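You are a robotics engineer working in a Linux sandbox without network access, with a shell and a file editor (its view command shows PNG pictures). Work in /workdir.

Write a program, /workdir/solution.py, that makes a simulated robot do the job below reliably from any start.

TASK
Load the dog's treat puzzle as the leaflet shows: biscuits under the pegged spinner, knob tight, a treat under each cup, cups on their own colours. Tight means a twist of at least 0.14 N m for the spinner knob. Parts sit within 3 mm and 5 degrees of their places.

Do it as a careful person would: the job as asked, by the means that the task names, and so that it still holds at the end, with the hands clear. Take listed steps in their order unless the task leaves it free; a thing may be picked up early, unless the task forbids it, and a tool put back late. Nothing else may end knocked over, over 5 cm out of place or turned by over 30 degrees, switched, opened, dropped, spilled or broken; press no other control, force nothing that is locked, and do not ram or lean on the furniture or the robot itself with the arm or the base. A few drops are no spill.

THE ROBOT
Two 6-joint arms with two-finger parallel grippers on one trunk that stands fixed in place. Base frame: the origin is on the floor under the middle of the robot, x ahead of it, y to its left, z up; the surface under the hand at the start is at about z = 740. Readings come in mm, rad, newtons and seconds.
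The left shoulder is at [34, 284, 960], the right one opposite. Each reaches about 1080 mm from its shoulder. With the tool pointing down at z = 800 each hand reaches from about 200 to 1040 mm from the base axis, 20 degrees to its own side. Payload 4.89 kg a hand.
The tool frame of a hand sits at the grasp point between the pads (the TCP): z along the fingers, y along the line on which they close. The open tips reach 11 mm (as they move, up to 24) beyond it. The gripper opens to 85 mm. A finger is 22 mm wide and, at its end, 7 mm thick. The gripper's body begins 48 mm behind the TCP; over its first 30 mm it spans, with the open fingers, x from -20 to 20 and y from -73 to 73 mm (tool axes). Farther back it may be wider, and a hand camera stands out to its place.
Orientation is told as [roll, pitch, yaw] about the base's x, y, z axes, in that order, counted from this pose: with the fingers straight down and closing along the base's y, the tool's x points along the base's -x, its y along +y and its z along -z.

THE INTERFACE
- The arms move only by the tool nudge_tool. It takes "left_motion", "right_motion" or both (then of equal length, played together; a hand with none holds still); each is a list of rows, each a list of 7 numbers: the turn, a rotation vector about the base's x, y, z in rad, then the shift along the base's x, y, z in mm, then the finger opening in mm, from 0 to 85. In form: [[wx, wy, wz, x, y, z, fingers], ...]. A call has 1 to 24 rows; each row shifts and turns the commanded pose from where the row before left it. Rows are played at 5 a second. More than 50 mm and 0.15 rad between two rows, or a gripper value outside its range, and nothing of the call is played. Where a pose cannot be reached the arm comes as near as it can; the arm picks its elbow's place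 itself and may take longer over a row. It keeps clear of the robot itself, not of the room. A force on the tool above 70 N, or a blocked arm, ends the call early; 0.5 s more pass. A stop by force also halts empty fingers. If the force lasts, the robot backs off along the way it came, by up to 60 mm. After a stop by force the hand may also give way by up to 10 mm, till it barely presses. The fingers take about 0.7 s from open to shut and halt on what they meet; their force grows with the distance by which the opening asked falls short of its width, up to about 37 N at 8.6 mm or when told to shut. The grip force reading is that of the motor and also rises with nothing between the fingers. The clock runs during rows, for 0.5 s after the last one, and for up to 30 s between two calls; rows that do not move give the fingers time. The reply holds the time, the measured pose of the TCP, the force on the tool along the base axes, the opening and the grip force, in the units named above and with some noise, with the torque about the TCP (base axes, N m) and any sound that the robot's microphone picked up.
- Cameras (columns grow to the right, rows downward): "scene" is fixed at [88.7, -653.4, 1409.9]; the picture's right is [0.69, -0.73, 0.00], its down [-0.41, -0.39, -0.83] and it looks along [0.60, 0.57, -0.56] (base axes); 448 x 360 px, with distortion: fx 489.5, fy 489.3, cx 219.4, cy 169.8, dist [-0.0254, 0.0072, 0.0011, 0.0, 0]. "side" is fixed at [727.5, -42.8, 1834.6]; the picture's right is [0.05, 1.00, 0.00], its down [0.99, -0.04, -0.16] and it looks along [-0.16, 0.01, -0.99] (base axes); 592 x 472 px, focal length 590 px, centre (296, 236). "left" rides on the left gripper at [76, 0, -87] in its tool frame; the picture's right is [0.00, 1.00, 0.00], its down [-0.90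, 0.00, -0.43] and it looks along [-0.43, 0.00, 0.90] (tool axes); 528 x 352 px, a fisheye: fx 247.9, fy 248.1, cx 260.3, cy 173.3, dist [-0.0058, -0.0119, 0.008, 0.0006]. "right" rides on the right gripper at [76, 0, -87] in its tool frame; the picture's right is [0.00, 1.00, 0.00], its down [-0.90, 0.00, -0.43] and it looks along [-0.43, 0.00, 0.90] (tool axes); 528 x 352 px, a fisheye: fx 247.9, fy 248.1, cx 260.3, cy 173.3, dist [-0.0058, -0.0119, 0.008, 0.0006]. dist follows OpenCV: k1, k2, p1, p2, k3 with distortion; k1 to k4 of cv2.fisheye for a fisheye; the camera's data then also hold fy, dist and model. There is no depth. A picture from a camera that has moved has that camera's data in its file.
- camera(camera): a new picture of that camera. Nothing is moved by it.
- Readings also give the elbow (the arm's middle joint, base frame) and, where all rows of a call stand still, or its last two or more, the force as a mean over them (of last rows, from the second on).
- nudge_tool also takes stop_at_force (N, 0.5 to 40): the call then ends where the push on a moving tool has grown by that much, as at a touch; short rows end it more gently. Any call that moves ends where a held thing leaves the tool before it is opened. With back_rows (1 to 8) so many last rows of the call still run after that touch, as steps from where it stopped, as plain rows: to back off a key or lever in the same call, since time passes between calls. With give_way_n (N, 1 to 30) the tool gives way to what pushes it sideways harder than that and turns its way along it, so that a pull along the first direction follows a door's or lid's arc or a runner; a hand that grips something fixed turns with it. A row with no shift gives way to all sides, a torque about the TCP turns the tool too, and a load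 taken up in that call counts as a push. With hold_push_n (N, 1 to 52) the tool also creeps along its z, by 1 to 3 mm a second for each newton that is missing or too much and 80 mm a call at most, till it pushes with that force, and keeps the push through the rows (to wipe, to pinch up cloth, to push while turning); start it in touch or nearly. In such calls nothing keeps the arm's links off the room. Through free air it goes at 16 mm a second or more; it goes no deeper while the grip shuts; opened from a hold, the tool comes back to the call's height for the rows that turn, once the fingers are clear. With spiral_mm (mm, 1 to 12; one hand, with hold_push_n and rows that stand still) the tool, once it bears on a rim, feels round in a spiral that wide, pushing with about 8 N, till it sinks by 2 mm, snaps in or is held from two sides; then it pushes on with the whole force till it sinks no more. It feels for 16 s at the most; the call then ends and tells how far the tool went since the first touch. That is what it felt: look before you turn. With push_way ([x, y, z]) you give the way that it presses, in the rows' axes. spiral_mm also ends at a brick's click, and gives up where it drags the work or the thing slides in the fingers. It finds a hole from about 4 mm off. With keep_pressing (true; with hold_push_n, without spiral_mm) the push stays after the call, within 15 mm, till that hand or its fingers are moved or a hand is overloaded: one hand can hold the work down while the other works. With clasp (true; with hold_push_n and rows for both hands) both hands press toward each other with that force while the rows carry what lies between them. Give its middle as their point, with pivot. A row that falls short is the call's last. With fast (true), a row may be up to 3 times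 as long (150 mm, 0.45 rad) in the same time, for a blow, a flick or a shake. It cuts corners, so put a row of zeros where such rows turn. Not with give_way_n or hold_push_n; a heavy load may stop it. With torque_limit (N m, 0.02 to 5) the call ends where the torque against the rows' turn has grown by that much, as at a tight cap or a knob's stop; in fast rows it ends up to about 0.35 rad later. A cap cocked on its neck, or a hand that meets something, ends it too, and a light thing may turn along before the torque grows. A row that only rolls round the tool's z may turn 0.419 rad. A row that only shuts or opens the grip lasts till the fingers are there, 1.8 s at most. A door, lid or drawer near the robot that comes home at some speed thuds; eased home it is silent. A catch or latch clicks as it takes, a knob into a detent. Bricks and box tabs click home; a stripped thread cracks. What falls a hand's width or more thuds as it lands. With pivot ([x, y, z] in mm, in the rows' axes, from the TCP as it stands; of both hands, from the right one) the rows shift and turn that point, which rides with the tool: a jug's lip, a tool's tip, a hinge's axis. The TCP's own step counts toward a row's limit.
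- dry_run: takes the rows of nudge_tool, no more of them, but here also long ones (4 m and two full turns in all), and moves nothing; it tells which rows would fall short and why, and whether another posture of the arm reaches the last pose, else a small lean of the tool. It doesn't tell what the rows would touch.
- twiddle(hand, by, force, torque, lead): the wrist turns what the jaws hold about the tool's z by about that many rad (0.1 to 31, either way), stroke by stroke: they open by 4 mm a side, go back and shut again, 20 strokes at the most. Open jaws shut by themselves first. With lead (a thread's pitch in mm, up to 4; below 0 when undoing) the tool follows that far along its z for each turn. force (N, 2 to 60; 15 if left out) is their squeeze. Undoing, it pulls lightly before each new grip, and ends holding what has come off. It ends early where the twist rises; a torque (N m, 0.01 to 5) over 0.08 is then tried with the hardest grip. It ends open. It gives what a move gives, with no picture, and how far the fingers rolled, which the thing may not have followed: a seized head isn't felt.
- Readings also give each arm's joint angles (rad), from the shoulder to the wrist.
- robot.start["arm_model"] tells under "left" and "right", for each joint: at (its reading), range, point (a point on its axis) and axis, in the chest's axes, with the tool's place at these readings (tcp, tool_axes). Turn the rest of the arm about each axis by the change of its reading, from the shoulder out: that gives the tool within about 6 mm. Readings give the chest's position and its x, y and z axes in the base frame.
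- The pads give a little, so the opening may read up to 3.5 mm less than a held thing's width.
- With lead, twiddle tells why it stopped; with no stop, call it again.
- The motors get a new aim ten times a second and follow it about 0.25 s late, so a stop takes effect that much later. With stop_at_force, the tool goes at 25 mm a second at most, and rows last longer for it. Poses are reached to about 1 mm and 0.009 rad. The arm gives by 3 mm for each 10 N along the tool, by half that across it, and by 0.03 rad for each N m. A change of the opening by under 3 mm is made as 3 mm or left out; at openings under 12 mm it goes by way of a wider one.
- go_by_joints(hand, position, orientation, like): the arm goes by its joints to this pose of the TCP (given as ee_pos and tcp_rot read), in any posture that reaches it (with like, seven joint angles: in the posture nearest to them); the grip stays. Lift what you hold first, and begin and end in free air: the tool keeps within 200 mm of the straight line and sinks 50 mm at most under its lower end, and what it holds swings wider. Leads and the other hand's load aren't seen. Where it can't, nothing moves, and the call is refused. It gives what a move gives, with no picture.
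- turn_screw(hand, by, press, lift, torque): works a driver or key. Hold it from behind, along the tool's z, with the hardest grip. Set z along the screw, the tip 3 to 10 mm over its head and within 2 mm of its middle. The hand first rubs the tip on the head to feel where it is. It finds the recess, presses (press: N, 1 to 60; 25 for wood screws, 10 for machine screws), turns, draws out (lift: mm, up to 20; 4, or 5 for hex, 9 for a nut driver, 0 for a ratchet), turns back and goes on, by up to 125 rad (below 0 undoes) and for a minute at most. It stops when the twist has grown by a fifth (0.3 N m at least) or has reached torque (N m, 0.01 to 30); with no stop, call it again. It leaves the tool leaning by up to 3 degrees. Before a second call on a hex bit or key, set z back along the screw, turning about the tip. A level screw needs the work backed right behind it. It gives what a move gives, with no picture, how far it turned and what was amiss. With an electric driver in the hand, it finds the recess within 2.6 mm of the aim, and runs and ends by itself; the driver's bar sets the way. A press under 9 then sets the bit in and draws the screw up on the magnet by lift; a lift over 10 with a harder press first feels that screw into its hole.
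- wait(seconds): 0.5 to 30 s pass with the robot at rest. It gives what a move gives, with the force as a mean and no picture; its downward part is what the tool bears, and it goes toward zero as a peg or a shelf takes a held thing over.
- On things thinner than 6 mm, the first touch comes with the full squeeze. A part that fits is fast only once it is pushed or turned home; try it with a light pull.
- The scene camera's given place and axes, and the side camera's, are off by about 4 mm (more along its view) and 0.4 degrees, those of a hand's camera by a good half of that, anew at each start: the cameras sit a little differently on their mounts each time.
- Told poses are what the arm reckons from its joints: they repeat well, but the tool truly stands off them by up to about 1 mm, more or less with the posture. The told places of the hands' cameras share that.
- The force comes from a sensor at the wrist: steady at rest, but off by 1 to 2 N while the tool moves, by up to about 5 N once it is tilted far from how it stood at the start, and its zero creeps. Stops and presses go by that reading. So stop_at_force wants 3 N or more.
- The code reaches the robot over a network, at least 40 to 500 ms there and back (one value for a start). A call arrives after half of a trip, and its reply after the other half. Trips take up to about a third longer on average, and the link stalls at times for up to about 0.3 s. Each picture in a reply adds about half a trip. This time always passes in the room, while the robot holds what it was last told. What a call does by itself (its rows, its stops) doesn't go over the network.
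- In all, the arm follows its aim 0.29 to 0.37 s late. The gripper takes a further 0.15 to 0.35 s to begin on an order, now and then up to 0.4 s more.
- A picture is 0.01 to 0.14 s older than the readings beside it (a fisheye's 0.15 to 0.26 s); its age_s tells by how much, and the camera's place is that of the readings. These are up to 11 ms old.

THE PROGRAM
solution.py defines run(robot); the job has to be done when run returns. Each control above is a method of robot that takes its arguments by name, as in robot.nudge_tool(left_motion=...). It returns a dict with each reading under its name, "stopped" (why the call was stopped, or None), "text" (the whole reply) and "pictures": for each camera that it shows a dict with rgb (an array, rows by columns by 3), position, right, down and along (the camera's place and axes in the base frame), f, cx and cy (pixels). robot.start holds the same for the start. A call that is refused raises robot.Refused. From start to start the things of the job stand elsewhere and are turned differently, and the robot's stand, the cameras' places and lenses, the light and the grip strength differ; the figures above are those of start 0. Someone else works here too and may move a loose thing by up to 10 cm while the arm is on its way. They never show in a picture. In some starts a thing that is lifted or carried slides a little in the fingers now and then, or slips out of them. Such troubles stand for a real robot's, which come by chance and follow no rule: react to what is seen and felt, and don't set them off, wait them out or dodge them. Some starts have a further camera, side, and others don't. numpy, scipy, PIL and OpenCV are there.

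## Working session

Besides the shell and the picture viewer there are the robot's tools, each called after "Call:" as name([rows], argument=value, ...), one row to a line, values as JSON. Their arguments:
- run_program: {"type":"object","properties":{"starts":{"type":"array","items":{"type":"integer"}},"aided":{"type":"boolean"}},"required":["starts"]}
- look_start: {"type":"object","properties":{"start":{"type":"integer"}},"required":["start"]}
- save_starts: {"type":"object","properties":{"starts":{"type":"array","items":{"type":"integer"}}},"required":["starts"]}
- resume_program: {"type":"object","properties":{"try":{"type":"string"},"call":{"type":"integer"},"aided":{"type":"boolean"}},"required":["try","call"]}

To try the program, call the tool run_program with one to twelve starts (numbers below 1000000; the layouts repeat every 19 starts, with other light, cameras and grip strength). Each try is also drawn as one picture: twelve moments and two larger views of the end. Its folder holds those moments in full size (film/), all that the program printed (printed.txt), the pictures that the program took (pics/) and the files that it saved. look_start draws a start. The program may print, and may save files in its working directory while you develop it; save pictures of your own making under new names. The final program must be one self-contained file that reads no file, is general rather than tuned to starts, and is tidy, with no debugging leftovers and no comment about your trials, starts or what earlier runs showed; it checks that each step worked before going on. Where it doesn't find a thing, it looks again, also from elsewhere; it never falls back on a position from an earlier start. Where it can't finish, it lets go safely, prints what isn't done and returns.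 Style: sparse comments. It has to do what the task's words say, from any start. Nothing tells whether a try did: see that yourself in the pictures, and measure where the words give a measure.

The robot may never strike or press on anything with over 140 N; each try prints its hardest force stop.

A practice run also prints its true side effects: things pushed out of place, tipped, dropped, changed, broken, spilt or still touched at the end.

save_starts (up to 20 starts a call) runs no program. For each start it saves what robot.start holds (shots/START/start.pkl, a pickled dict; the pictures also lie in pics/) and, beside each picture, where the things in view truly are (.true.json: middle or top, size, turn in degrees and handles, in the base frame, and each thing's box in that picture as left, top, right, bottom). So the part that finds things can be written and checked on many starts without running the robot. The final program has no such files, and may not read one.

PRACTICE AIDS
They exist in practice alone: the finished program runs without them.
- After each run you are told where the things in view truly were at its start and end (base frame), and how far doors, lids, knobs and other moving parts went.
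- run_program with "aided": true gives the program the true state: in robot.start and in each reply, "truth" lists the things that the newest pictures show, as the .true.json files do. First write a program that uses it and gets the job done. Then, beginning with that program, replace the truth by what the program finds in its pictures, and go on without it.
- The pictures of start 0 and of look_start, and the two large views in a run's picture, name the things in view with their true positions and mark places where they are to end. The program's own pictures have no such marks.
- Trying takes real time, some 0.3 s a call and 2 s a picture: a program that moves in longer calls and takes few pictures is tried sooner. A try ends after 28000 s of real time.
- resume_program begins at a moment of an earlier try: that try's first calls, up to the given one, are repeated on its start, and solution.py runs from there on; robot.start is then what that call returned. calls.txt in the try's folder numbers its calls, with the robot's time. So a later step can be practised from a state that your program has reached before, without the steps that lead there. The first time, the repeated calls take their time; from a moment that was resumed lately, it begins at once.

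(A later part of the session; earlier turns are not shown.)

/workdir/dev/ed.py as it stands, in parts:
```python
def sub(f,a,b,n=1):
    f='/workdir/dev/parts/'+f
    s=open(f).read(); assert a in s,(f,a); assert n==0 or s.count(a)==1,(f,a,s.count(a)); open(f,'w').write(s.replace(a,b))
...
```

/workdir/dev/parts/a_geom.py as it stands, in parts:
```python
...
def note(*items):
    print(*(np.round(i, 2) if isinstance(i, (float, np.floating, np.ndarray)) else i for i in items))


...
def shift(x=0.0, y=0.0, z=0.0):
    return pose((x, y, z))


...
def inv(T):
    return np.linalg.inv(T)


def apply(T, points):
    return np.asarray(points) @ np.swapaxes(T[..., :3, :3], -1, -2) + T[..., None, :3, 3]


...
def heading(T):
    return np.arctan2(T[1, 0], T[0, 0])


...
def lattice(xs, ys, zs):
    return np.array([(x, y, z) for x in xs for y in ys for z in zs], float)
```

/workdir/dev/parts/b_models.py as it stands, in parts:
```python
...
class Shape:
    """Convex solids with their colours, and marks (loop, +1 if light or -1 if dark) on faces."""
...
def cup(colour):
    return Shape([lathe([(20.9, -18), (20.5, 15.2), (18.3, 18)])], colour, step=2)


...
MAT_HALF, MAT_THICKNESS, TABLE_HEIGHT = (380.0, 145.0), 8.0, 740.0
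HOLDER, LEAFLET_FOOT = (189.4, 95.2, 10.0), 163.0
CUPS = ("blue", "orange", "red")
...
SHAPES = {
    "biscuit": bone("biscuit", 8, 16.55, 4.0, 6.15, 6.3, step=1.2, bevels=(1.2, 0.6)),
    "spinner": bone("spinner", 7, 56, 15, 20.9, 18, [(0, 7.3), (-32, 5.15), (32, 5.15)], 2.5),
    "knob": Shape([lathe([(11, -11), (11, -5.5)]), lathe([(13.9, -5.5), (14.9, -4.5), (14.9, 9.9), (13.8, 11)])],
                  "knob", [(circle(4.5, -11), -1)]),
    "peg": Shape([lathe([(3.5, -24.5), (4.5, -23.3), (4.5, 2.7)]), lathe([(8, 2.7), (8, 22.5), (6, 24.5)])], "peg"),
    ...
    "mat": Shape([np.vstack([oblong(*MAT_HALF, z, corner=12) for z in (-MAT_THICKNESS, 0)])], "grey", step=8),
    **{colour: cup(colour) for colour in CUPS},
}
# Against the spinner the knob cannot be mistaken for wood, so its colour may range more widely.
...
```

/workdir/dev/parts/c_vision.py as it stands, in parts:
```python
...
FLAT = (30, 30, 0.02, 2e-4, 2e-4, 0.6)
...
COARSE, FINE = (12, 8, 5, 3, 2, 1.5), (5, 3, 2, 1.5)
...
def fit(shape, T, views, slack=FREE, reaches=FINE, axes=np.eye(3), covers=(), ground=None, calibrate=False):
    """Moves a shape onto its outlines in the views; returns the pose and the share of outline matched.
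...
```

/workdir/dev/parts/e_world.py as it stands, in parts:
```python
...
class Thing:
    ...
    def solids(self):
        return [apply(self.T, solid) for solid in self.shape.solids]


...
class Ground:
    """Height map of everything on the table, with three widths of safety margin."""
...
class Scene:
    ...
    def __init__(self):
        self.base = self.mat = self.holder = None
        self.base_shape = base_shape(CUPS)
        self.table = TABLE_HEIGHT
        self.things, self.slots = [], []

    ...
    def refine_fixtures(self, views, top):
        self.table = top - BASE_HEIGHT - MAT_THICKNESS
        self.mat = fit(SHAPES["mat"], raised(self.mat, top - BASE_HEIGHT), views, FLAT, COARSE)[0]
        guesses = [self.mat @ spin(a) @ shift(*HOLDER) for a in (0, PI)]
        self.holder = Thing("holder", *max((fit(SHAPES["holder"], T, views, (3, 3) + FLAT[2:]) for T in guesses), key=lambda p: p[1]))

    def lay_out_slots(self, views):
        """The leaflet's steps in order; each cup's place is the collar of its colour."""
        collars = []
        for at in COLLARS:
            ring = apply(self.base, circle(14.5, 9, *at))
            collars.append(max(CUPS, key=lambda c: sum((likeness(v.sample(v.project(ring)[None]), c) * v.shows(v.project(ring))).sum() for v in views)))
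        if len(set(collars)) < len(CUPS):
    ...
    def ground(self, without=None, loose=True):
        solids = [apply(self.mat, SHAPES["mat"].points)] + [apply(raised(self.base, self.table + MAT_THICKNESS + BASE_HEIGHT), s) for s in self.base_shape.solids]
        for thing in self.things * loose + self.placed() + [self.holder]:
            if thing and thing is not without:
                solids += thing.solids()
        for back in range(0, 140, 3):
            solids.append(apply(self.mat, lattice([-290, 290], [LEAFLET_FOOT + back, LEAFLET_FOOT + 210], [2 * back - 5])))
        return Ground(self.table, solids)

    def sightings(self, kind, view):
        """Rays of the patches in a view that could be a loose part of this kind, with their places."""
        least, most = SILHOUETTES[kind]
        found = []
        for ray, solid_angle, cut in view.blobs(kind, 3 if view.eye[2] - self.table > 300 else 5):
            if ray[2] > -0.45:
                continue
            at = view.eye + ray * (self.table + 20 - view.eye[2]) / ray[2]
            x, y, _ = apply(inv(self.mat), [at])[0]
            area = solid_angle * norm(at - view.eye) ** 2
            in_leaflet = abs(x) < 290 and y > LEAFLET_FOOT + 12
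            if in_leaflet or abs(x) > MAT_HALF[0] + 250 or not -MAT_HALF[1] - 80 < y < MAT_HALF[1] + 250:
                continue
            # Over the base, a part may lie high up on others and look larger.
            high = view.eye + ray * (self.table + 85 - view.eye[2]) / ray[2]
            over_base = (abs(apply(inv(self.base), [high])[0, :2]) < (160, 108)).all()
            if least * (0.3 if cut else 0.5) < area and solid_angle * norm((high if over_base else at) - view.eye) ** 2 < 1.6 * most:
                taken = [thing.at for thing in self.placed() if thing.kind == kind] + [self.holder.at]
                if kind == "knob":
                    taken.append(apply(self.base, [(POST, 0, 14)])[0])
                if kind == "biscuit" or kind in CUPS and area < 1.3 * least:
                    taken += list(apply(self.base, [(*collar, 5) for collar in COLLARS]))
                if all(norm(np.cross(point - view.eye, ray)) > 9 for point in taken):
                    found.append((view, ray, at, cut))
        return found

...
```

```bash
cd /workdir; cat dev/parts/g_job.py
```

```text
# ---------------------------------------------------------------- the job

THREAD_PITCH, THREAD_LENGTH, TIGHTENING = 1.25, 7.5, 0.25
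# Height over its place from which a part is let down.
ENTRY = {"biscuit": 22, "spinner": 31, "knob": 17, "peg": 32, "treat": 15, **{colour: 23 for colour in CUPS}}
# How far the fingers close under the width of food, from the first try to the last.
SQUEEZES = {"biscuit": (0.6, 0.9, 1.3, 1.8, 2.4, 3.0), "treat": (0.8, 1.0, 1.4, 1.9, 2.4, 3.0)}
ATTEMPTS = 9


class Job:
    def __init__(self, robot):
        self.robot, self.reading = robot, robot.start
        self.arms = [Arm(self, name) for name in HANDS]
        self.scene = Scene()
        self.attempt = 0
        self.knob_tight = False

    def call(self, name, **arguments):
        try:
            self.reading = getattr(self.robot, name)(**arguments)
        except self.robot.Refused as refusal:
            raise Trouble(f"refused: {refusal}")
        note("   call", name, self.reading["stopped"]) if self.reading["stopped"] and "as much as" not in self.reading["stopped"] else 0
        return self.reading["stopped"]

    def planner(self, thing=None):
        return Planner(self.arms, self.scene, thing, self.attempt)

    # -------- getting about

    def travel(self, arm, *targets):
        """Goes to the first target over the top of everything, then straight through the others."""
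        for other in self.arms:
            if other is not arm and not other.parked:
                self.park(other)
        self.fly(arm, *targets)

    def fly(self, arm, target, *more):
        arm.parked = False
        z = 1000.0
        if self.scene.holder:
            path = np.array([arm.T] + arm.between(arm.T, target, 12))
            z = (path[:, 2, 3] + self.planner().headroom(path, arm.bulk())).max()
        ends = [arm.within_reach(raised(T, z)) for T in (arm.T, target)]
        arm.go(*[end for end, T in zip(ends, (arm.T, target)) if z > T[2, 3] + 1], target, *more)

    def park(self, arm):
        self.fly(arm, tool_pose((480, arm.side * 500, 1000), 0))
        arm.parked = True

    # -------- looking

    def survey(self, sweep=0):
        """Pictures of the whole table; each sweep takes them from other places."""
        views = []
        for arm in self.arms:
            for x, y in ([(620, 230), (740, 230), (850, 230)], [(560, 420), (820, 420), (800, 60), (560, 60)])[sweep % 2]:
                self.travel(arm, arm.within_reach(tool_pose((x, arm.side * y, 1040), -0.5 * arm.side * (sweep // 2))))
                views.append(arm.look())
        return views

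    def close_up(self, point, thing=None):
        arm, pair = self.planner(thing).viewpoints(point, [arm for arm in self.arms if not arm.held])
        arm.opening = OPEN
        views = []
        for T in sorted(pair, key=lambda T: norm(T[:3, 3] - arm.T[:3, 3])):
            self.travel(arm, T)
            views.append(arm.look())
        return views

    def calibrate(self, arm):
        """Feels the height of the base, then corrects the camera's mount on views of it."""
        scene = self.scene
        spots = [tool_pose(at + tip_reach(0) * UP, 0) for at in apply(scene.base, lattice([-120, -40, 50], [-60, 60], [0]))]
        crowding = self.planner().rise(np.array(spots), hand_points(0, 0))[2]
        spot = spots[np.argmin(arm.strain(np.array(spots)) + crowding)]
        arm.opening = 0.0
        self.travel(arm, shift(z=14) @ spot)
        if arm.feel(shift(z=-12) @ spot, step=2) < 1:
            raise Trouble("the base is not where it was seen")
        top = arm.T[2, 3] - tip_reach(0) + 0.2
        arm.go(shift(z=40) @ spot)
        arm.opening = OPEN
        views = []
        for yaw, lean, distance, ahead in ((0, 0.45, 230, 0.2), (1.3, 0.3, 200, 0.2), (0, -0.15, 215, 0.45), (-1.3, 0.3, 200, 0.2)):
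            T = arm.within_reach(arm.view_pose(scene.base[:3, 3], yaw, lean, distance, ahead))
            self.travel(arm, shift(z=max(self.planner().headroom(T[None], hand_points(OPEN, OPEN))[0], 0)) @ T)
            views.append(arm.look())
        base, score = fit(scene.base_shape, raised(scene.base, top), views, FLAT, (10, 6, 3, 2, 1.5, 1.5), calibrate=True)
        note("calibrated", arm.name, top, score, base[:3, 3], arm.camera.mount[:3], 1000 * arm.camera.mount[3:])
        if score < 0.5:
            raise Trouble("the base does not look as expected")
        scene.base = base
        return views

    def prepare(self):
        scene = self.scene
        for sweep in range(3):
            try:
                views = self.survey(sweep)
                scene.find_fixtures(views)
                scene.refine_fixtures(views, scene.base[2, 3])
                near = [view for arm in reversed(self.arms) for view in self.calibrate(arm)]
                scene.refine_fixtures(views + near, scene.base[2, 3])
                scene.lay_out_slots(near)
                return scene.update(views)
            except MISHAPS as trouble:
                print("Looking again:", trouble)
                scene.holder = None
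        raise Hopeless("the puzzle base was not found")

    def relocate_base(self):
        scene = self.scene
        scene.move_base(raised(scene.find_base(self.survey(self.attempt % 4)), scene.base[2, 3]))
        raise Trouble("the base was not where it had been")

    def locate(self, slot, skip):
        """Finds a loose part for the slot and takes a close look at it."""
        scene, seat, sweep = self.scene, self.scene.seat(slot)[:3, 3], 0
        for _ in range(10):
            spoken_for = [thing for other in scene.slots if other is not slot for thing in scene.lying_in(other)]
            known = [thing for thing in scene.things if thing.kind == slot.kind and thing not in spoken_for]
            known.sort(key=lambda thing: (thing.score < 0.55, norm(thing.at - seat)))
            if not known:
                if sweep == 4:
                    raise Hopeless(f"no {slot.kind} was found")
                scene.update(self.survey(sweep))
                sweep += 1
                continue
            wanted = known[0 if norm(known[0].at - seat) < 40 else skip % len(known)]
            scene.update(self.close_up(wanted.at, wanted), wanted)
            for thing in scene.things:
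                if thing.kind == slot.kind and thing not in known and norm(thing.at - wanted.at) < 30 and thing.score > 0.5:
                    scene.settle(thing)
                    return thing
        raise Trouble(f"no clear view of the {slot.kind}")

    # -------- handling

    def reach_for(self, thing, move):
        """Takes a last look at a part from above it and puts the open fingers around it."""
        arm, back = move.arm, retreat(thing.T @ move.grip)
        arm.opening = move.width + APPROACH_PLAY
        self.travel(arm, shift(*50 * back) @ thing.T @ move.grip)
        T, score = fit(thing.shape, thing.T, [arm.look()], (5, 5, 0.02, 2e-4, 2e-4, 0.1), (8, 5, 3, 2, 1.5))
        note("pregrasp", thing.kind, score, T[:3, 3] - thing.at, np.degrees(rotvec(T @ inv(thing.T))[2]))
        if score < 0.4 or norm(T[:3, 3] - thing.at) > 6:
            raise Trouble(f"the {thing.kind} has moved")
        if thing.kind not in BONES and thing.T[2, 2] > 0.99:
            T = shift(*T[:3, 3] - thing.at) @ thing.T
        thing.T = T
        target = T @ move.grip
        arm.go(shift(*25 * back) @ target)
        if arm.feel(target, 4, 2) > 2:
            raise Trouble(f"the fingers met something beside the {thing.kind}")
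        arm.trim(target)

    def pick(self, thing, move):
        """Takes a part up; food is gripped as lightly as will lift it."""
        arm, soft = move.arm, thing.kind in SOFT
        for squeeze in SQUEEZES.get(thing.kind, (5.0,)):
            self.reach_for(thing, move)
            there = arm.grip(move.width, squeeze)
            note("grip", thing.kind, squeeze, arm.read("grip_width"), (inv(thing.T @ move.grip) @ arm.T)[:3, 3], arm.read("grasp_force"))
            if not there or not soft and arm.read("grasp_force") < 8:
                raise Trouble(f"the {thing.kind} is not between the fingers")
            self.scene.things.remove(thing)
            # Closing the fingers centres the part between them.
            arm.held, arm.hold = thing, inv(arm.T) @ thing.T
            arm.hold[1, 3] = inv(move.grip)[1, 3]
            self.lift(arm)
            if not soft or self.came_along(arm):
                return
            arm.held = None
            self.scene.things.append(thing)
        raise Trouble(f"the {thing.kind} stays behind")

    def came_along(self, arm):
        thing, view = arm.held, arm.look()
        left, taken = (fit(thing.shape, T, [view], (1, 1, 1, 0.02, 0.02, 0.02), (4, 2, 1.5))[1] for T in (thing.T, arm.T @ arm.hold))
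        note("along", thing.kind, left, taken, arm.read("grasp_force"))
        return left < max(taken, 0.4)

    def lift(self, arm):
        kind = arm.held.kind
        if arm.feel(shift(*22 * retreat(arm.T)) @ arm.T, 10) > 10:
            if norm(arm.read("contact_force")) > 6:
                self.release(arm)
            raise Trouble(f"the {kind} did not come up")

    def holds(self, arm, view):
        """Corrects where the part sits between the fingers; a part that is gone is taken to lie below."""
        thing, tool = arm.held, arm.T
        start = tool @ arm.hold
        slack = (2, 0.5, 0.3, 0.005, 0.005, 0.005) if thing.level else (2, 0.5, 0.6, 0.01, 0.04, 0.01)
        T, score = fit(thing.shape, start, [view], slack, (6, 4, 2, 1.5), tool[:3, :3])
        note("hold", thing.kind, score, (inv(tool) @ T)[:3, 3] - arm.hold[:3, 3], np.degrees(rotvec(inv(tool) @ T @ inv(arm.hold))), arm.read("grasp_force"))
        starts = [shift(*dz * tool[:3, 2]) @ start for dz in (0, 6)]
        slid, better = max((fit(thing.shape, S, [view], (3, 0.5, 6, 0.01, 0.2, 0.03), COARSE, tool[:3, :3]) for S in starts), key=lambda pair: pair[1])
        note("wide", thing.kind, better, (inv(tool) @ slid)[:3, 3] - arm.hold[:3, 3], np.degrees(rotvec(inv(tool) @ slid @ inv(arm.hold))))
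        in_sight = score > 0.45 or better > 0.45 and norm(slid[:3, 3] - start[:3, 3]) < 14
        if arm.read("grasp_force") < 6 and not (thing.kind in SOFT and in_sight):
            thing.T = shift(z=self.scene.ground().depth(apply(start, thing.shape.skin))[0]) @ start
            self.scene.things.append(thing)
            arm.held = None
            return False
        if better > score + 0.15:
            T, thing.level = slid, False
        if thing.kind in CUPS:
            turned, paw = read_paw(T, [view])
            note("paw", paw, np.degrees(heading(inv(T) @ turned)))
            T = turned if paw > 0.75 else T
        arm.hold = inv(tool) @ T
        view.blind |= view.stencil([apply(T, solid) for solid in thing.shape.solids], 3)
        return True

    def release(self, arm):
        """Opens the fingers a little and draws them up clear of the part."""
        thing, arm.held = arm.held, None
        if thing:
            thing.T = arm.T @ arm.hold
            self.scene.things.append(thing)
        arm.fingers(arm.read("grip_width") + RELEASE_PLAY)
        arm.go(arm.within_reach(shift(*35 * retreat(arm.T)) @ arm.T), step=12)

    def set_down(self, arm, goal):
        kind = arm.held.kind
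        self.travel(arm, shift(z=25) @ goal @ inv(arm.hold))
        if not self.holds(arm, arm.look()):
            raise Trouble(f"the {kind} slipped out")
        arm.go(shift(z=12) @ goal @ inv(arm.hold))
        arm.feel(shift(z=0.3 if kind in SOFT else -8) @ goal @ inv(arm.hold), 3.5, 1.5)
        self.release(arm)

    def way_in(self, slot, local):
        """The part's poses on its way into the slot: above it first, seated last."""
        scene = self.scene
        seat = scene.base @ local
        if slot.kind != "peg":
            return [shift(z=ENTRY[slot.kind]) @ seat, seat]
        # The peg enters the spinner's hole wherever that is, and swings it over the hole in the base.
        post = scene.base @ shift(POST)
        turn = wrap(heading(inv(post) @ scene.slot_of("spinner").thing.T), PI)
        swing = [post @ spin(a) @ inv(post) @ seat for a in np.linspace(turn, 0, int(abs(turn) / 0.15) + 2)]
        return [shift(z=ENTRY["peg"]) @ swing[0]] + [shift(z=17) @ T for T in swing] + [seat]

    def take_aim(self, arm, slot, local):
        """Looks at the held part and at its place; where that has shifted, from the other side too."""
        scene, hold, views = self.scene, arm.hold, []
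        expected = scene.seat(slot)[:3, 3]
        for T in self.planner().sighting_poses(arm, self.way_in(slot, local)[0] @ inv(hold)):
            self.travel(arm, T)
            views.append(arm.look())
            if not self.holds(arm, views[-1]):
                raise Trouble(f"the {slot.kind} slipped out")
            found = scene.refit_base(views)
            if found and norm((scene.seat(slot)[:3, 3] - expected)[:2]) < 1.2:
                break
        if not found:
            self.relocate_base()
        slide = inv(hold) @ arm.hold
        if self.attempt < 4 and (norm(slide[:3, 3]) > 4 or slide[2, 2] < np.cos(0.1)):
            raise Trouble(f"the {slot.kind} has slid in the fingers")
        if slot.kind == "peg":
            self.follow_spinner(views)

    def insert(self, arm, move):
        slot, kind = move.slot, move.slot.kind
        local = inv(self.scene.base) @ move.goal
        for attempt in range(3):
            self.take_aim(arm, slot, local)
            above, *way, seat = [T @ inv(arm.hold) for T in self.way_in(slot, local)]
            rise = max(self.planner().rise(seat[None], hand_points(move.width, move.width + RELEASE_PLAY))[0, 0], 0)
            if rise > DROPS.get(kind, 0) + 2:
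                raise Trouble(f"the {kind} sits too high in the fingers")
            self.travel(arm, above)
            arm.trim(above)
            if all(self.ease_in(arm, T, kind, attempt > 0) for T in way):
                short = THREAD_LENGTH if kind == "knob" else rise + 0.5 * (kind in SOFT)
                if self.ease_in(arm, shift(z=short) @ seat, kind, attempt > 0, 0 if kind in SOFT or rise > 0 else 2.5):
                    return self.tighten(arm) if kind == "knob" else self.release(arm)
            arm.go(raised(arm.T, above[2, 3]), step=8)
        raise Trouble(f"the {kind} does not go into its place")

    def ease_in(self, arm, target, kind, search, beyond=0.0):
        """Lowers the held part to a pose by feel; with search, it feels around for a hole that it missed."""
        snug = kind in ("spinner", "knob", "peg")
        arm.feel(shift(z=-beyond) @ target, 7 if snug else 4, 2)
        if arm.T[2, 3] > target[2, 3] + 2 and snug and search:
            arm.play(arm.pause(3), hold_push_n=10, spiral_mm=4, push_way=[0, 0, -1])
            arm.feel(shift(z=-beyond) @ raised(arm.T, target[2, 3]), 7, 2)
        note("ease", kind, arm.T[:3, 3] - target[:3, 3], arm.read("contact_force"), arm.read("grasp_force"))
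        if kind not in SOFT and arm.read("grasp_force") < 6:
            raise Trouble(f"the {kind} slipped out")
        return arm.T[2, 3] < target[2, 3] + 2

    def tighten(self, arm):
        """Screws the knob down; one that binds early or never takes is taken off again."""
        rolled, tight, grip = 0.0, False, arm.opening
        knob, arm.held = arm.held, None
        for _ in range(5):
            stopped = self.call("twiddle", hand=arm.name, by=20, force=15, torque=TIGHTENING, lead=THREAD_PITCH)
            note("twiddle", arm.T[:3, 3], self.reading["fingers rolled"], self.reading["strokes"], arm.read("grip_width"))
            rolled += abs(self.reading["fingers rolled"])
            tight = "torque asked for" in (stopped or "")
            if tight or rolled > 55:
                break
        self.knob_tight = tight and rolled * THREAD_PITCH / (2 * PI) > THREAD_LENGTH - 2.5
        if self.knob_tight:
            arm.opening = float(arm.read("grip_width"))
            return arm.go(shift(z=45) @ arm.T)
        for _ in range(5):
            if self.call("twiddle", hand=arm.name, by=-20, force=15, torque=2 * TIGHTENING, lead=-THREAD_PITCH):
                break
        arm.fingers(grip)
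        arm.held = knob
        self.lift(arm)
        raise Trouble("the knob did not run down its thread")

    def drag(self, thing, motion, turns):
        """Slides a part along under the shut fingertips; far out, under their edge."""
        top = (*thing.at[:2], apply(thing.T, thing.shape.points)[:, 2].max())
        poses = np.array([tool_pose(top, heading(thing.T) + turn, lean) @ shift(-11 * (lean > 0), 0, -tip_reach(0))
                          for turn in turns for lean in (0, 0.3, 0.55)])
        cost = self.planner(thing).rate(np.array([poses, motion @ poses]), 0, 0, 4).sum(1) + 40 * (1 + poses[:, 2, 2])
        a, k = np.unravel_index((cost + [[arm.parked] for arm in self.arms]).argmin(), cost.shape)
        if not np.isfinite(cost.min()):
            raise Trouble(f"no way to get at the {thing.kind}")
        arm = self.arms[a]
        arm.opening = 0.0
        self.travel(arm, shift(z=12) @ poses[k])
        arm.feel(shift(z=2.5) @ poses[k], 4, 2)
        arm.feel(shift(z=-3) @ poses[k], 3, 0.4)
        note("drag touch", arm.T[2, 3] - poses[k][2, 3], arm.read("contact_force"))
        end = raised(motion @ arm.T, arm.T[2, 3])
        rows = arm.rows([end], max(norm(end[:3, 3] - arm.T[:3, 3]) / 16, 0.6))
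        arm.play(arm.pause(3) + rows + arm.pause(2), hold_push_n=3, push_way=[0, 0, -1])
        arm.go(shift(z=15) @ arm.T, step=4)

    # -------- checking

    def seated(self, slot, views):
        """The part's pose if the views show it in its slot, else None."""
        seat, shape = self.scene.seat(slot), FITTED[slot.kind]
        ground = self.scene.ground(without=slot.thing)
        turns = np.arange(-5, 5) * PI / 10 if slot.kind == "spinner" else [0.0]
        slack = (3, 3, 3, 0.03, 0.03, 0.3)
        T, score = max((fit(shape, seat @ spin(a), views, slack, (8, 5, 3, 2, 1.5), ground=ground) for a in turns), key=lambda pair: pair[1])
        off = inv(seat) @ T
        note("seated", slot.kind, score, off[:3, 3], np.degrees(rotvec(off)))
        if score < 0.45 or abs(off[2, 3]) > 2.8 or off[2, 2] < np.cos(0.1) or norm(off[:2, 3]) > 5:
            return None
        return fit(shape, seat @ pose((*off[:2, 3], 0), (0, 0, heading(off))), views, FLAT, (2, 1.5), ground=ground)[0]

    def follow_spinner(self, views):
        slot = self.scene.slot_of("spinner")
        T = self.seated(slot, views)
        if T is not None:
            slot.thing.T = T

    def inspect(self, slot):
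        """Looks whether the slot holds its part, and centres a biscuit that lies off."""
        scene, kind = self.scene, slot.kind
        for nudges in range(5):
            scene.things = [thing for thing in scene.things if thing not in scene.lying_in(slot)]
            views = self.close_up(scene.seat(slot)[:3, 3] + 12 * UP)
            if not scene.refit_base(views, Thing(kind, scene.seat(slot)).solids()):
                self.relocate_base()
            T = self.seated(slot, views)
            if T is None or kind == "knob" and not self.knob_tight:
                break
            T, paw = read_paw(T, views) if kind in CUPS else (T, 0.0)
            off = inv(scene.seat(slot)) @ T
            aside, turned = norm(off[:2, 3]), abs(np.degrees(heading(off)))
            note("off", kind, off[:2, 3], np.degrees(heading(off)), paw)
            leeway = min(1 + 0.1 * nudges + 0.25 * self.attempt, 1.45)
            if kind == "biscuit" and self.attempt < 4 and (aside > 1.8 * leeway or turned > 3 * leeway):
                self.drag(Thing(kind, T), scene.seat(slot) @ inv(T), (0, PI))
                continue
            if self.attempt > 3 or aside < 2.65 and (paw < 0.75 or turned < 4):
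                slot.thing = Thing(kind, T)
            break
        if kind in ("knob", "peg"):
            self.follow_spinner(views)
        scene.update(views)
        return slot.thing is not None

    # -------- the steps

    def recover(self):
        """Puts down what is held, if anything, and draws the hands clear."""
        for arm in self.arms:
            if arm.held and self.holds(arm, arm.look()):
                thing = arm.held
                thing.T = arm.T @ arm.hold
                take = np.where([other is arm for other in self.arms], 0, np.inf)[:, None, None]
                move = self.planner(thing).relay(take, inv(arm.hold)[None, None], float(arm.read("grip_width")), [arm])
                self.set_down(arm, move.goal if move.arm and np.isfinite(move.cost) else self.planner(thing).as_it_hangs(arm))
            elif arm.T[2, 3] < self.scene.table + 100:
                self.release(arm)

    def bring(self, slot):
        skip = self.attempt // 3
        for _ in range(5):
            thing = self.locate(slot, skip)
            move, skip = self.planner(thing).plan(slot), 0
            if move is None:
                if apply(thing.T, thing.shape.points)[:, 2].max() < self.scene.floor(thing.at[None])[0] + 1:
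                    raise Trouble(f"no way to grip the {thing.kind}")
                self.drag(thing, self.planner(thing).way_out(), np.arange(8) * PI / 4)
                continue
            note("move", thing.kind, move.arm.name, move.cost, "direct" if move.slot else "relay", move.width, thing.level, move.grip[:3, 3], move.grip[:3, 2])
            self.pick(thing, move)
            if move.slot:
                return self.insert(move.arm, move)
            self.set_down(move.arm, move.goal)

    def fill(self, slot, first=0):
        for self.attempt in range(first, ATTEMPTS):
            try:
                if self.attempt or self.scene.lying_in(slot):
                    self.recover()
                    if self.inspect(slot):
                        return
                self.bring(slot)
                if self.inspect(slot):
                    return
            except MISHAPS as trouble:
                print("Trying again:", trouble)
        raise Hopeless(f"the {slot.kind} could not be put in its place")

    def review(self):
        """A last look at the parts that still show; returns the slots that seem amiss."""
        scene, amiss = self.scene, []
        self.attempt = 0
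        for kinds, at in ((CUPS, (*COLLARS[1], 20)), (("knob", "peg"), (PEG_HOLE, 0, 20))):
            views = self.close_up(apply(scene.base, [at])[0])
            scene.refit_base(views)
            amiss += [slot for slot in scene.slots if slot.kind in kinds and self.seated(slot, views) is None]
        return amiss

    def work(self):
        self.prepare()
        for slot in self.scene.slots:
            self.fill(slot)
        for slot in self.review():
            slot.thing = None
            self.fill(slot, 1)

    def withdraw(self):
        for self.attempt in range(3):
            try:
                self.recover()
                for arm in self.arms:
                    if not arm.parked:
                        self.park(arm)
                return
            except MISHAPS as trouble:
                print("Could not withdraw:", trouble)


def run(robot):
    job = Job(robot)
    try:
        job.work()
        print("The puzzle is loaded.")
    except (Hopeless, *MISHAPS) as trouble:
        missing = [slot.kind for slot in job.scene.slots if not slot.thing] if job.scene.slots else ["everything"]
        print(f"Stopped: {trouble}. Not done: {', '.join(missing) or 'the last check'}.")
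    finally:
        job.withdraw()
```

View /workdir/start0/pics/000_scene.png

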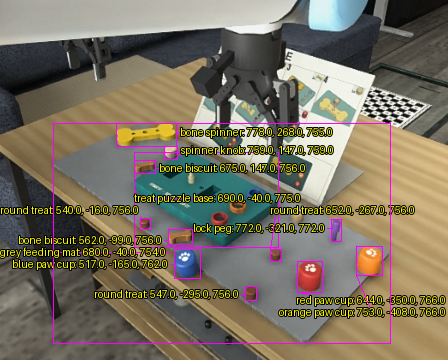

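```bash
cd /workdir; cat dev/runv.py dev/rp.py dev/debug.py dev/drops.py dev/strip.py dev/t22.py; ls runs | tail -30
```

```text
"""Views of a logged run, calibrated with the current parts."""
from off import *
class Shot: pass
def shots(run,calib=True):
    st,log=pickle.load(open(f'/workdir/runs/{run}/log.pkl','rb')); cams={h:Camera() for h in HANDS}; rd=st; out=[]; tops={}
    for i,(n,kw,o) in enumerate(log):
        if n!='camera':
            rd=o
            if 'stop_at_force' in kw:
                h='left' if 'left_motion' in kw else 'right'
                tops.setdefault(h,o[h+'_ee_pos'][2]-tip_reach(0)+0.2)
            continue
        s=Shot(); h=s.hand=kw['camera']; s.i=i+1; s.truth=o.get('truth',[]); s.w=float(rd[h+'_grip_width']); s.g=rd[h+'_grasp_force']
        s.T=pose(rd[h+'_ee_pos'],Rotation.from_euler('xyz',rd[h+'_tcp_rot']).as_rotvec())@DOWN
        s.pic=o['pictures'][h]; out.append(s)
    def mk(s): s.v=View(dict(s.pic,rgb=cv2.imdecode(s.pic['rgb'],1)),cams[s.hand],s.T,s.w)
    for s in out[:14]: mk(s)
    sc=Scene(); sv=[s.v for s in out[:6]]; sc.find_fixtures(sv); sc.refine_fixtures(sv,sc.base[2,3]); sc.cal={}
    for h,k in (('right',6),('left',10)):
        B,q=fit(sc.base_shape,raised(sc.base,tops[h]),[s.v for s in out[k:k+4]],FLAT,(10,6,3,2,1.5,1.5),calibrate=True); sc.base=B; sc.cal[h]=(B,q)
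    near=[s.v for s in out[6:14]]; sc.refine_fixtures(sv+near,sc.base[2,3]); sc.lay_out_slots(near)
    for s in out[14:]: mk(s)
    return sc,out,cams
"""rp.py RUN FROM: current parts on a logged run's replies; notes from call FROM on, until the calls differ."""
import sys,os,pickle,cv2,numpy as np,glob
np.set_printoptions(suppress=True,precision=2,linewidth=200)
class End(BaseException): pass
class Replay:
    class Refused(Exception): pass
    def __init__(s,run,strict):
        s.start,s.log=pickle.load(open(f'/workdir/runs/{run}/log.pkl','rb')); s.i=0; s.strict=strict
    def __getattr__(s,name):
        def f(**kw):
            if s.i>=len(s.log): raise End()
            n,k,o=s.log[s.i]; s.i+=1
            if n!=name or set(k)!=set(kw): print('DIVERGED',s.i,n,name); raise End()
            if s.i>s.strict and name=='nudge_tool':
                key=[x for x in k if 'motion' in x][0]
                if np.abs(np.sum(k[key],0)-np.sum(kw[key],0))[3:6].max()>8: print('DIVERGED motion',s.i); raise End()
            return dict(o,pictures={c:dict(p,rgb=cv2.imdecode(p['rgb'],1)) for c,p in o['pictures'].items()})
        return f
def play(run,first,hook=None):
    g={}
    for f in sorted(glob.glob('/workdir/dev/parts/*.py')): exec(compile(open(f).read(),f,'exec'),g)
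    r=Replay(run,first); n0=g['note']; g['note']=lambda *a: n0(r.i,*a) if r.i>=first else None
    job=g['Job'](r)
    if hook: hook(g,job,r)
    try: job.work()
    except End: pass
    except (g['Trouble'],g['Hopeless']) as e: print('END',e)
    return g,job,r
if __name__=='__main__': play(sys.argv[1],int(sys.argv[2]))


# ================= development overlay (not part of the final program)
import time as _time, pickle as _pickle, traceback as _traceback
np.set_printoptions(suppress=True, precision=2, linewidth=200)
_run = run
_out = open('notes.txt', 'w')
_print = print
def print(*a, **k):
    if a and a[0] == "Trying again:" and not isinstance(a[1], Trouble): _print("BUG", _traceback.format_exc())
    if a and isinstance(a[0], str) and a[0].split(' ')[0] in ('Stopped:', 'The', 'Could'): _print(*a)
    _print(*a, file=_out, flush=True)
class _Spy:
    def __init__(s, robot):
        s.r, s.start, s.Refused, s.log, s.last, s.npic = robot, robot.start, robot.Refused, [], {}, 0
    def __getattr__(s, name):
        def f(**kw):
            t0 = _time.time(); o = getattr(s.r, name)(**kw)
            rec = {k: v for k, v in o.items() if k not in ('pictures',)}
            rec['pictures'] = {c: dict(p, rgb=cv2.imencode('.webp', p['rgb'], [cv2.IMWRITE_WEBP_QUALITY, 101])[1]) for c, p in o.get('pictures', {}).items()}
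            rec['real'] = (t0, _time.time(), _time.process_time())
            s.log.append((name, kw, rec))
            if name == 'camera':
                s.npic += 1
                ch = []
                for t in o.get('truth', []):
                    if 'centre' not in t or 'leaflet' in t['name']: continue
                    key = (t['name'], tuple(t['centre']), t['yaw'], t['tilt'])
                    if key not in s.last:
                        s.last[key] = 1; ch.append(f"{t['name'].split()[0] if 'cup' in t['name'] else t['name'].split()[-1]} {[int(c) for c in t['centre']]} y{t['yaw']:.0f} t{t['tilt']}")
                print(f'  [pic {s.npic} call {len(s.log)} {kw["camera"]}]', '; '.join(ch))
            return o
        return f
def run(robot):
    spy = _Spy(robot)
    try: _run(spy)
    except Exception: print('Stopped: CRASH', _traceback.format_exc())
    st = {k: v for k, v in robot.start.items() if k != 'pictures'}
    _pickle.dump((st, spy.log), open('log.pkl', 'wb'))
    _print('calls', len(spy.log), 'pics', spy.npic)

_aim = Job.take_aim
def _dropping(self, arm, slot, local):
    if not hasattr(self, '_rng'):
        self._rng = np.random.default_rng(int(abs(self.robot.start['left_ee_pos'][0] * 1000 + self.robot.start['right_ee_pos'][1] * 10)))
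        self._todo = [s for s in self.scene.slots if self._rng.random() < 0.45]
    if slot in self._todo:
        self._todo.remove(slot); r = self._rng
        end = self.planner().sighting_poses(arm, self.way_in(slot, local)[0] @ inv(arm.hold))[0]
        path = arm.between(arm.T, end, 10); T = path[int(r.uniform(0.15, 0.999) * len(path))]
        for _ in range(30):
            a = r.uniform(0, 2 * PI); G = pose(T[:3, 3], r.uniform(0, 1.1) * np.array([np.cos(a), np.sin(a), 0])) @ shift(*-T[:3, 3]) @ T
            G = shift(z=self.planner().headroom(G[None], arm.bulk())[0]) @ G
            if np.isfinite(arm.strain(G)): break
        else: G = raised(T, end[2, 3])
        self.travel(arm, G)
        o = arm.opening; arm.fingers(o + 22); arm.play(arm.pause(3)); arm.opening = o
        print('DROP', slot.kind, G[:3, 3], G[:3, 2])
        raise Trouble('test drop')
    return _aim(self, arm, slot, local)
Job.take_aim = _dropping
import re,glob
s=''.join(open(f).read() for f in sorted(glob.glob('/workdir/dev/parts/*.py')))
s=re.sub(r'def note\(\*items\):\n.*\n\n\n','',s)
s=''.join(l for l in s.splitlines(True) if not l.strip().startswith('note('))
assert 'note(' not in s
s=re.sub(r'\n*(\n# -{60,} .*\n)',r'\n\n\1',s)
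open('/workdir/solution.py','w').write(s.rstrip()+'\n')
from runv import *
import off,sys
from multiprocessing import Pool
off.note=lambda *a:None
def cmp(things,tr):
    o=[];hit=set()
    for th in things:
        c=[(norm(th.at-t['centre']),i) for i,t in enumerate(tr) if 'centre' in t and kindof(t)==th.kind]
        d,i=min(c) if c else (999,0); t=tr[i]; tl=np.degrees(np.arccos(np.clip(th.T[2,2],-1,1)))
        if d<12: hit.add(i)
        bad=d>4.5 or min(abs(tl-t['tilt']),abs(180-tl-t['tilt']) if th.kind in REVERSIBLE else 999)>12 or th.score<0.62
        if bad: o.append(f"{th.kind} {th.score:.2f}"+(f" d{d:.0f}" if d>4.5 else '')+(f" t{tl:.0f}/{t['tilt']}" if abs(tl-t['tilt'])>12 and d<12 else '')+(f" at {th.at}" if d>12 else ''))
    o+=['MISSED '+kindof(t) for i,t in enumerate(tr) if 'centre' in t and kindof(t) in COUNTS and i not in hit]
    return f"n{len(things)} mean {np.mean([t.score for t in things]):.2f} "+'; '.join(o)
def one(run):
    t0=time.time()
    if isinstance(run,int):
        log,cams,tr=prep(run); sv=[e['v'] for e in log if e['tag']=='survey']
        for c in cams.values(): c.gain[:]=1
        sc=Scene(); sc.find_fixtures(sv); sc.refine_fixtures(sv,776); sc.lay_out_slots(sv); sc.update(sv); s=cmp(sc.things,tr)
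        P=[e for e in log if e['tag'][0]=='part']
        for a,b in zip(P[::2],P[1::2]):
            w=min(sc.things,key=lambda th:norm(th.at-a['tag'][2])); sc.update([a['v'],b['v']],w)
        return f"{run} {s} | {cmp(sc.things,tr)} holder {sc.holder.score:.2f} {time.time()-t0:.0f}s"
    sc,S,cams=shots(run); sc.update([s.v for s in S[:6]])
    tr=list({(t['name'],tuple(t['centre'])):t for s in S[:6] for t in s.truth if 'centre' in t}.values())
    return f"{run} {cmp(sc.things,tr)} cal {min(q for _,q in sc.cal.values()):.2f} holder {sc.holder.score:.2f}"
if __name__=='__main__':
    runs=sys.argv[1:] or SETS+[r.split('/')[-2] for r in sorted(glob.glob('/workdir/runs/01[12]_*/log.pkl'))]
    with Pool(2) as p:
        for l in p.imap(one,runs): print(l,flush=True)
018_start37
019_start21
019_start25
019_start28
019_start37
020_start24
020_start25
020_start27
020_start28
020_start37
020_start42
020_start45
020_start49
020_start50
020_start51
020_start52
020_start55
021_start37
022_start57
022_start58
022_start59
022_start60
022_start61
022_start62
022_start63
022_start64
022_start65
022_start66
022_start67
022_start68
```

```bash
cd /workdir/dev; cat > /tmp/e.py <<'EOF'
from ed import *
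sub('b_models.py','HOLDER, LEAFLET_FOOT = (189.4, 95.2, 10.0), 163.0','HOLDER, LEAFLET_FOOT, LEAFLET_SLOPE = (189.4, 95.2, 10.0), 175.0, 2.2')
sub('b_models.py','''    **{colour: cup(colour) for colour in CUPS},
}''','''    "leaflet": Shape([np.vstack([lattice([-210, 210], [y, y + 1], [z]) for y, z in ((0, 0), (134, 265))])], "grey", step=6),
    **{colour: cup(colour) for colour in CUPS},
}''')
sub('e_world.py','''        self.base = self.mat = self.holder = None
''','''        self.base = self.mat = self.holder = self.leaflet = self.leaflet_half = None
''')
sub('e_world.py','''key=lambda p: p[1]))

    def lay_out''','''key=lambda p: p[1]))
        # The leaflet's frame lies just before its foot; if its outline is unclear, it gets a wide berth.
        foot = self.mat @ shift(0, LEAFLET_FOOT, -MAT_THICKNESS)
        T, score = max((fit(SHAPES["leaflet"], foot @ shift(x), views, FLAT, COARSE) for x in (-30, 0, 30)), key=lambda p: p[1])
        note("leaflet", score, (inv(foot) @ T)[:3, 3], np.degrees(heading(inv(foot) @ T)))
        self.leaflet, self.leaflet_half = (T @ shift(y=-5), 215) if score > 0.45 else (foot @ shift(y=-14), 290)

    def lay_out''')
sub('e_world.py','''        for back in range(0, 140, 3):
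            solids.append(apply(self.mat, lattice([-290, 290], [LEAFLET_FOOT + back, LEAFLET_FOOT + 210], [2 * back - 5])))
        return Ground(self.table, solids)
''','''        for back in range(0, 128, 2):
            solids.append(apply(self.leaflet, lattice([-self.leaflet_half, self.leaflet_half], [back, 215], [LEAFLET_SLOPE * back + 5])))
        return Ground(self.table, solids)

    def printed(self, eye, ray):
        """Whether a line of sight ends on the leaflet."""
        near, far = apply(inv(self.leaflet), [eye, eye + ray])
        normal = np.array([0, LEAFLET_SLOPE, -1])
        x, _, z = near - (far - near) * (near @ normal) / ((far - near) @ normal)
        return abs(x) < self.leaflet_half + 10 and 25 < z < min(near[2], 290)
''')
sub('e_world.py','''            in_leaflet = abs(x) < 290 and y > LEAFLET_FOOT + 12
            if in_leaflet or abs(x)''','''            if self.printed(view.eye, ray) or abs(x)''')
EOF
PYTHONPATH=. python /tmp/e.py; cat ed.py; cat off.py; timeout 560 python t22.py $(ls ../runs | grep -E '^020') 2>&1 | tail -30
```

```text
def sub(f,a,b,n=1):
    f='/workdir/dev/parts/'+f
    s=open(f).read(); assert a in s,(f,a); assert n==0 or s.count(a)==1,(f,a,s.count(a)); open(f,'w').write(s.replace(a,b))
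def between(f,a,b,new):
    f='/workdir/dev/parts/'+f
    s=open(f).read(); i=s.index(a); j=s.index(b,i) if b else len(s); open(f,'w').write(s[:i]+new+s[j:])
import os
for f in sorted(os.listdir('/workdir/dev/parts')): exec(compile(open(f'/workdir/dev/parts/{f}').read(),f,'exec'))
import pickle,glob,time
from truth import truth
from mont import mont
np.set_printoptions(precision=2,suppress=True,linewidth=200)
def tp(t): return pose(t['centre'],(0,0,np.radians(t['yaw'])))
def kindof(t): return t['name'].split()[0] if 'cup' in t['name'] else t['name'].split()[-1]
def loadset(s):
    log,_=pickle.load(open(f'/workdir/dev/data/{s}.pkl','rb')); cams={h:Camera() for h in HANDS}
    for e in log:
        p=dict(e['pic']); p['rgb']=cv2.imdecode(p['rgb'],1); e['v']=View(p,cams[e['hand']],e['T'],e['w'])
    return log,cams
SETS=sorted(int(f.split('/')[-1][:-4]) for f in glob.glob('/workdir/dev/data/*.pkl'))
def draw(v,items=(),k=2,crop=None):
    im=cv2.resize(np.clip(v.rgb[:,:,::-1],0,255).astype(np.uint8),None,fx=k,fy=k,interpolation=cv2.INTER_CUBIC)
    c,_=cv2.findContours(cv2.resize(v.blind,None,fx=k,fy=k,interpolation=0),cv2.RETR_LIST,cv2.CHAIN_APPROX_NONE); cv2.drawContours(im,c,-1,(0,255,0),1)
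    for sh,T in items:
        P=outline(sh,inv(T)[:3]@np.r_[v.eye,1])[0]
        for p in v.project(apply(T,P)): cv2.circle(im,tuple(np.round(p*k+(k-1)/2).astype(int).tolist()),0,(255,255,255),-1)
    if crop:
        p=(v.project([items[0][1][:3,3]])[0]*k).astype(int); im=np.pad(im,((crop,crop),(crop,crop),(0,0)))[max(p[1],0):max(p[1],0)+2*crop,max(p[0],0):max(p[0],0)+2*crop]
    return im
def prep(s):
    log,cams=loadset(s); tr=truth(s); b=[t for t in tr if 'base' in t['name']][0]; B=raised0(tp(b),776); sv=[e['v'] for e in log if e['tag']=='survey']
    G=apply(B,np.vstack([walk(oblong(140+d,88+d,-28),8)[0] for d in (20,35)]))
    for h in HANDS:
        px=np.vstack([v.sample(v.project(G)[None])[0][v.shows(v.project(G))] for v in sv if v.camera is cams[h]]); px=px[norm(chroma(px))<.07]; cams[h].gain[:]=1/np.median(px/px.mean(1,keepdims=True),0)
        cams[h].B=fit(base_shape(CUPS),B,[e['v'] for e in log if e['tag']=='calib' and e['hand']==h],FLAT,(10,6,3,2,1.5,1.5),calibrate=True)[0]
    for e in log:
        p=dict(e['pic']); p['rgb']=cv2.imdecode(p['rgb'],1); e['v']=View(p,cams[e['hand']],e['T'],e['w'])
    return log,cams,tr
def raised0(T,z): return shift(z=z-T[2,3])@T
def crop(v,P,r=30,k=4,img=None):
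    c=v.project([P])[0].astype(int); im=np.pad((np.clip(v.rgb,0,255) if img is None else np.dstack([img*255]*3))[:,:,::-1].astype(np.uint8),((r,r),(r,r),(0,0)))[c[1]:c[1]+2*r,c[0]:c[0]+2*r]
    return cv2.resize(im,None,fx=k,fy=k,interpolation=cv2.INTER_CUBIC)
020_start24 n11 mean 0.89  cal 0.87 holder 0.84
020_start25 n11 mean 0.85 red 0.89 d5 cal 0.84 holder 0.51
020_start27 n11 mean 0.88 treat 0.88 t14/0; biscuit 0.76 d6 cal 0.87 holder 0.67
020_start28 n11 mean 0.90  cal 0.88 holder 0.59
020_start37 n12 mean 0.78 treat 0.75 t14/28; treat 0.66 t81/0; knob 0.52 d417 at [1225.62  149.26  770.15] cal 0.88 holder 0.71
020_start42 n11 mean 0.91  cal 0.89 holder 0.66
020_start45 n11 mean 0.82 treat 0.73 t72/0 cal 0.86 holder 0.63
020_start49 n11 mean 0.84 treat 0.55 t34/0 cal 0.89 holder 0.24
020_start50 n11 mean 0.88  cal 0.83 holder 0.77
020_start51 n11 mean 0.89  cal 0.86 holder 0.31
020_start52 n11 mean 0.91 treat 0.89 t10/90 cal 0.89 holder 0.77
020_start55 n11 mean 0.91  cal 0.89 holder 0.21
```

```bash
cd /workdir/dev; cat > /tmp/e.py <<'EOF'
from ed import *
sub('e_world.py','25 < z < min(near[2], 290)','25 < z < near[2]')
sub('e_world.py','"""Whether a line of sight ends on the leaflet."""','"""Whether a line of sight ends on or behind the leaflet."""')
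EOF
PYTHONPATH=. python /tmp/e.py; timeout 570 python t22.py 2>&1 | tail -60
```

```text
3 n11 mean 0.87  | n11 mean 0.87  holder 0.65 24s
4 n11 mean 0.86 treat 0.79 t4/90 | n10 mean 0.85 MISSED blue holder 0.77 27s
5 n11 mean 0.85  | n11 mean 0.87  holder 0.78 36s
8 n11 mean 0.88 biscuit 0.73 d5 | n11 mean 0.86  holder 0.73 23s
9 n11 mean 0.89  | n11 mean 0.91  holder 0.78 28s
16 n11 mean 0.84  | n11 mean 0.84  holder 0.82 27s
17 n11 mean 0.84 biscuit 0.67 d5 | n11 mean 0.86  holder 0.62 25s
18 n11 mean 0.84  | n11 mean 0.86  holder 0.87 26s
011_start4 n11 mean 0.90 treat 0.83 t8/90; biscuit 0.82 d5 t73/0 cal 0.90 holder 0.76
012_start19 n11 mean 0.89 treat 0.94 t15/0 cal 0.86 holder 0.51
012_start20 n11 mean 0.86 treat 0.52 t82/0 cal 0.88 holder 0.78
012_start21 n11 mean 0.87  cal 0.85 holder 0.56
012_start22 n11 mean 0.88  cal 0.89 holder 0.80
012_start24 n11 mean 0.87 treat 0.77 t6/90 cal 0.86 holder 0.83
012_start25 n11 mean 0.86 red 0.89 d5 cal 0.83 holder 0.60
012_start27 n11 mean 0.88 treat 0.83 t12/0; biscuit 0.78 d5 cal 0.85 holder 0.62
012_start28 n11 mean 0.88  cal 0.89 holder 0.76
012_start29 n11 mean 0.84 biscuit 0.78 t83/23 cal 0.87 holder 0.75
012_start34 n11 mean 0.89 biscuit 0.84 t21/0; treat 0.81 t77/90 cal 0.88 holder 0.38
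012_start35 n12 mean 0.87 knob 0.45 d210 at [ 960.06 -187.19  759.67] cal 0.88 holder 0.70
012_start37 n12 mean 0.84 treat 0.74 t85/0; knob 0.59 d473 at [1201.95  402.76  762.  ] cal 0.89 holder 0.78
```

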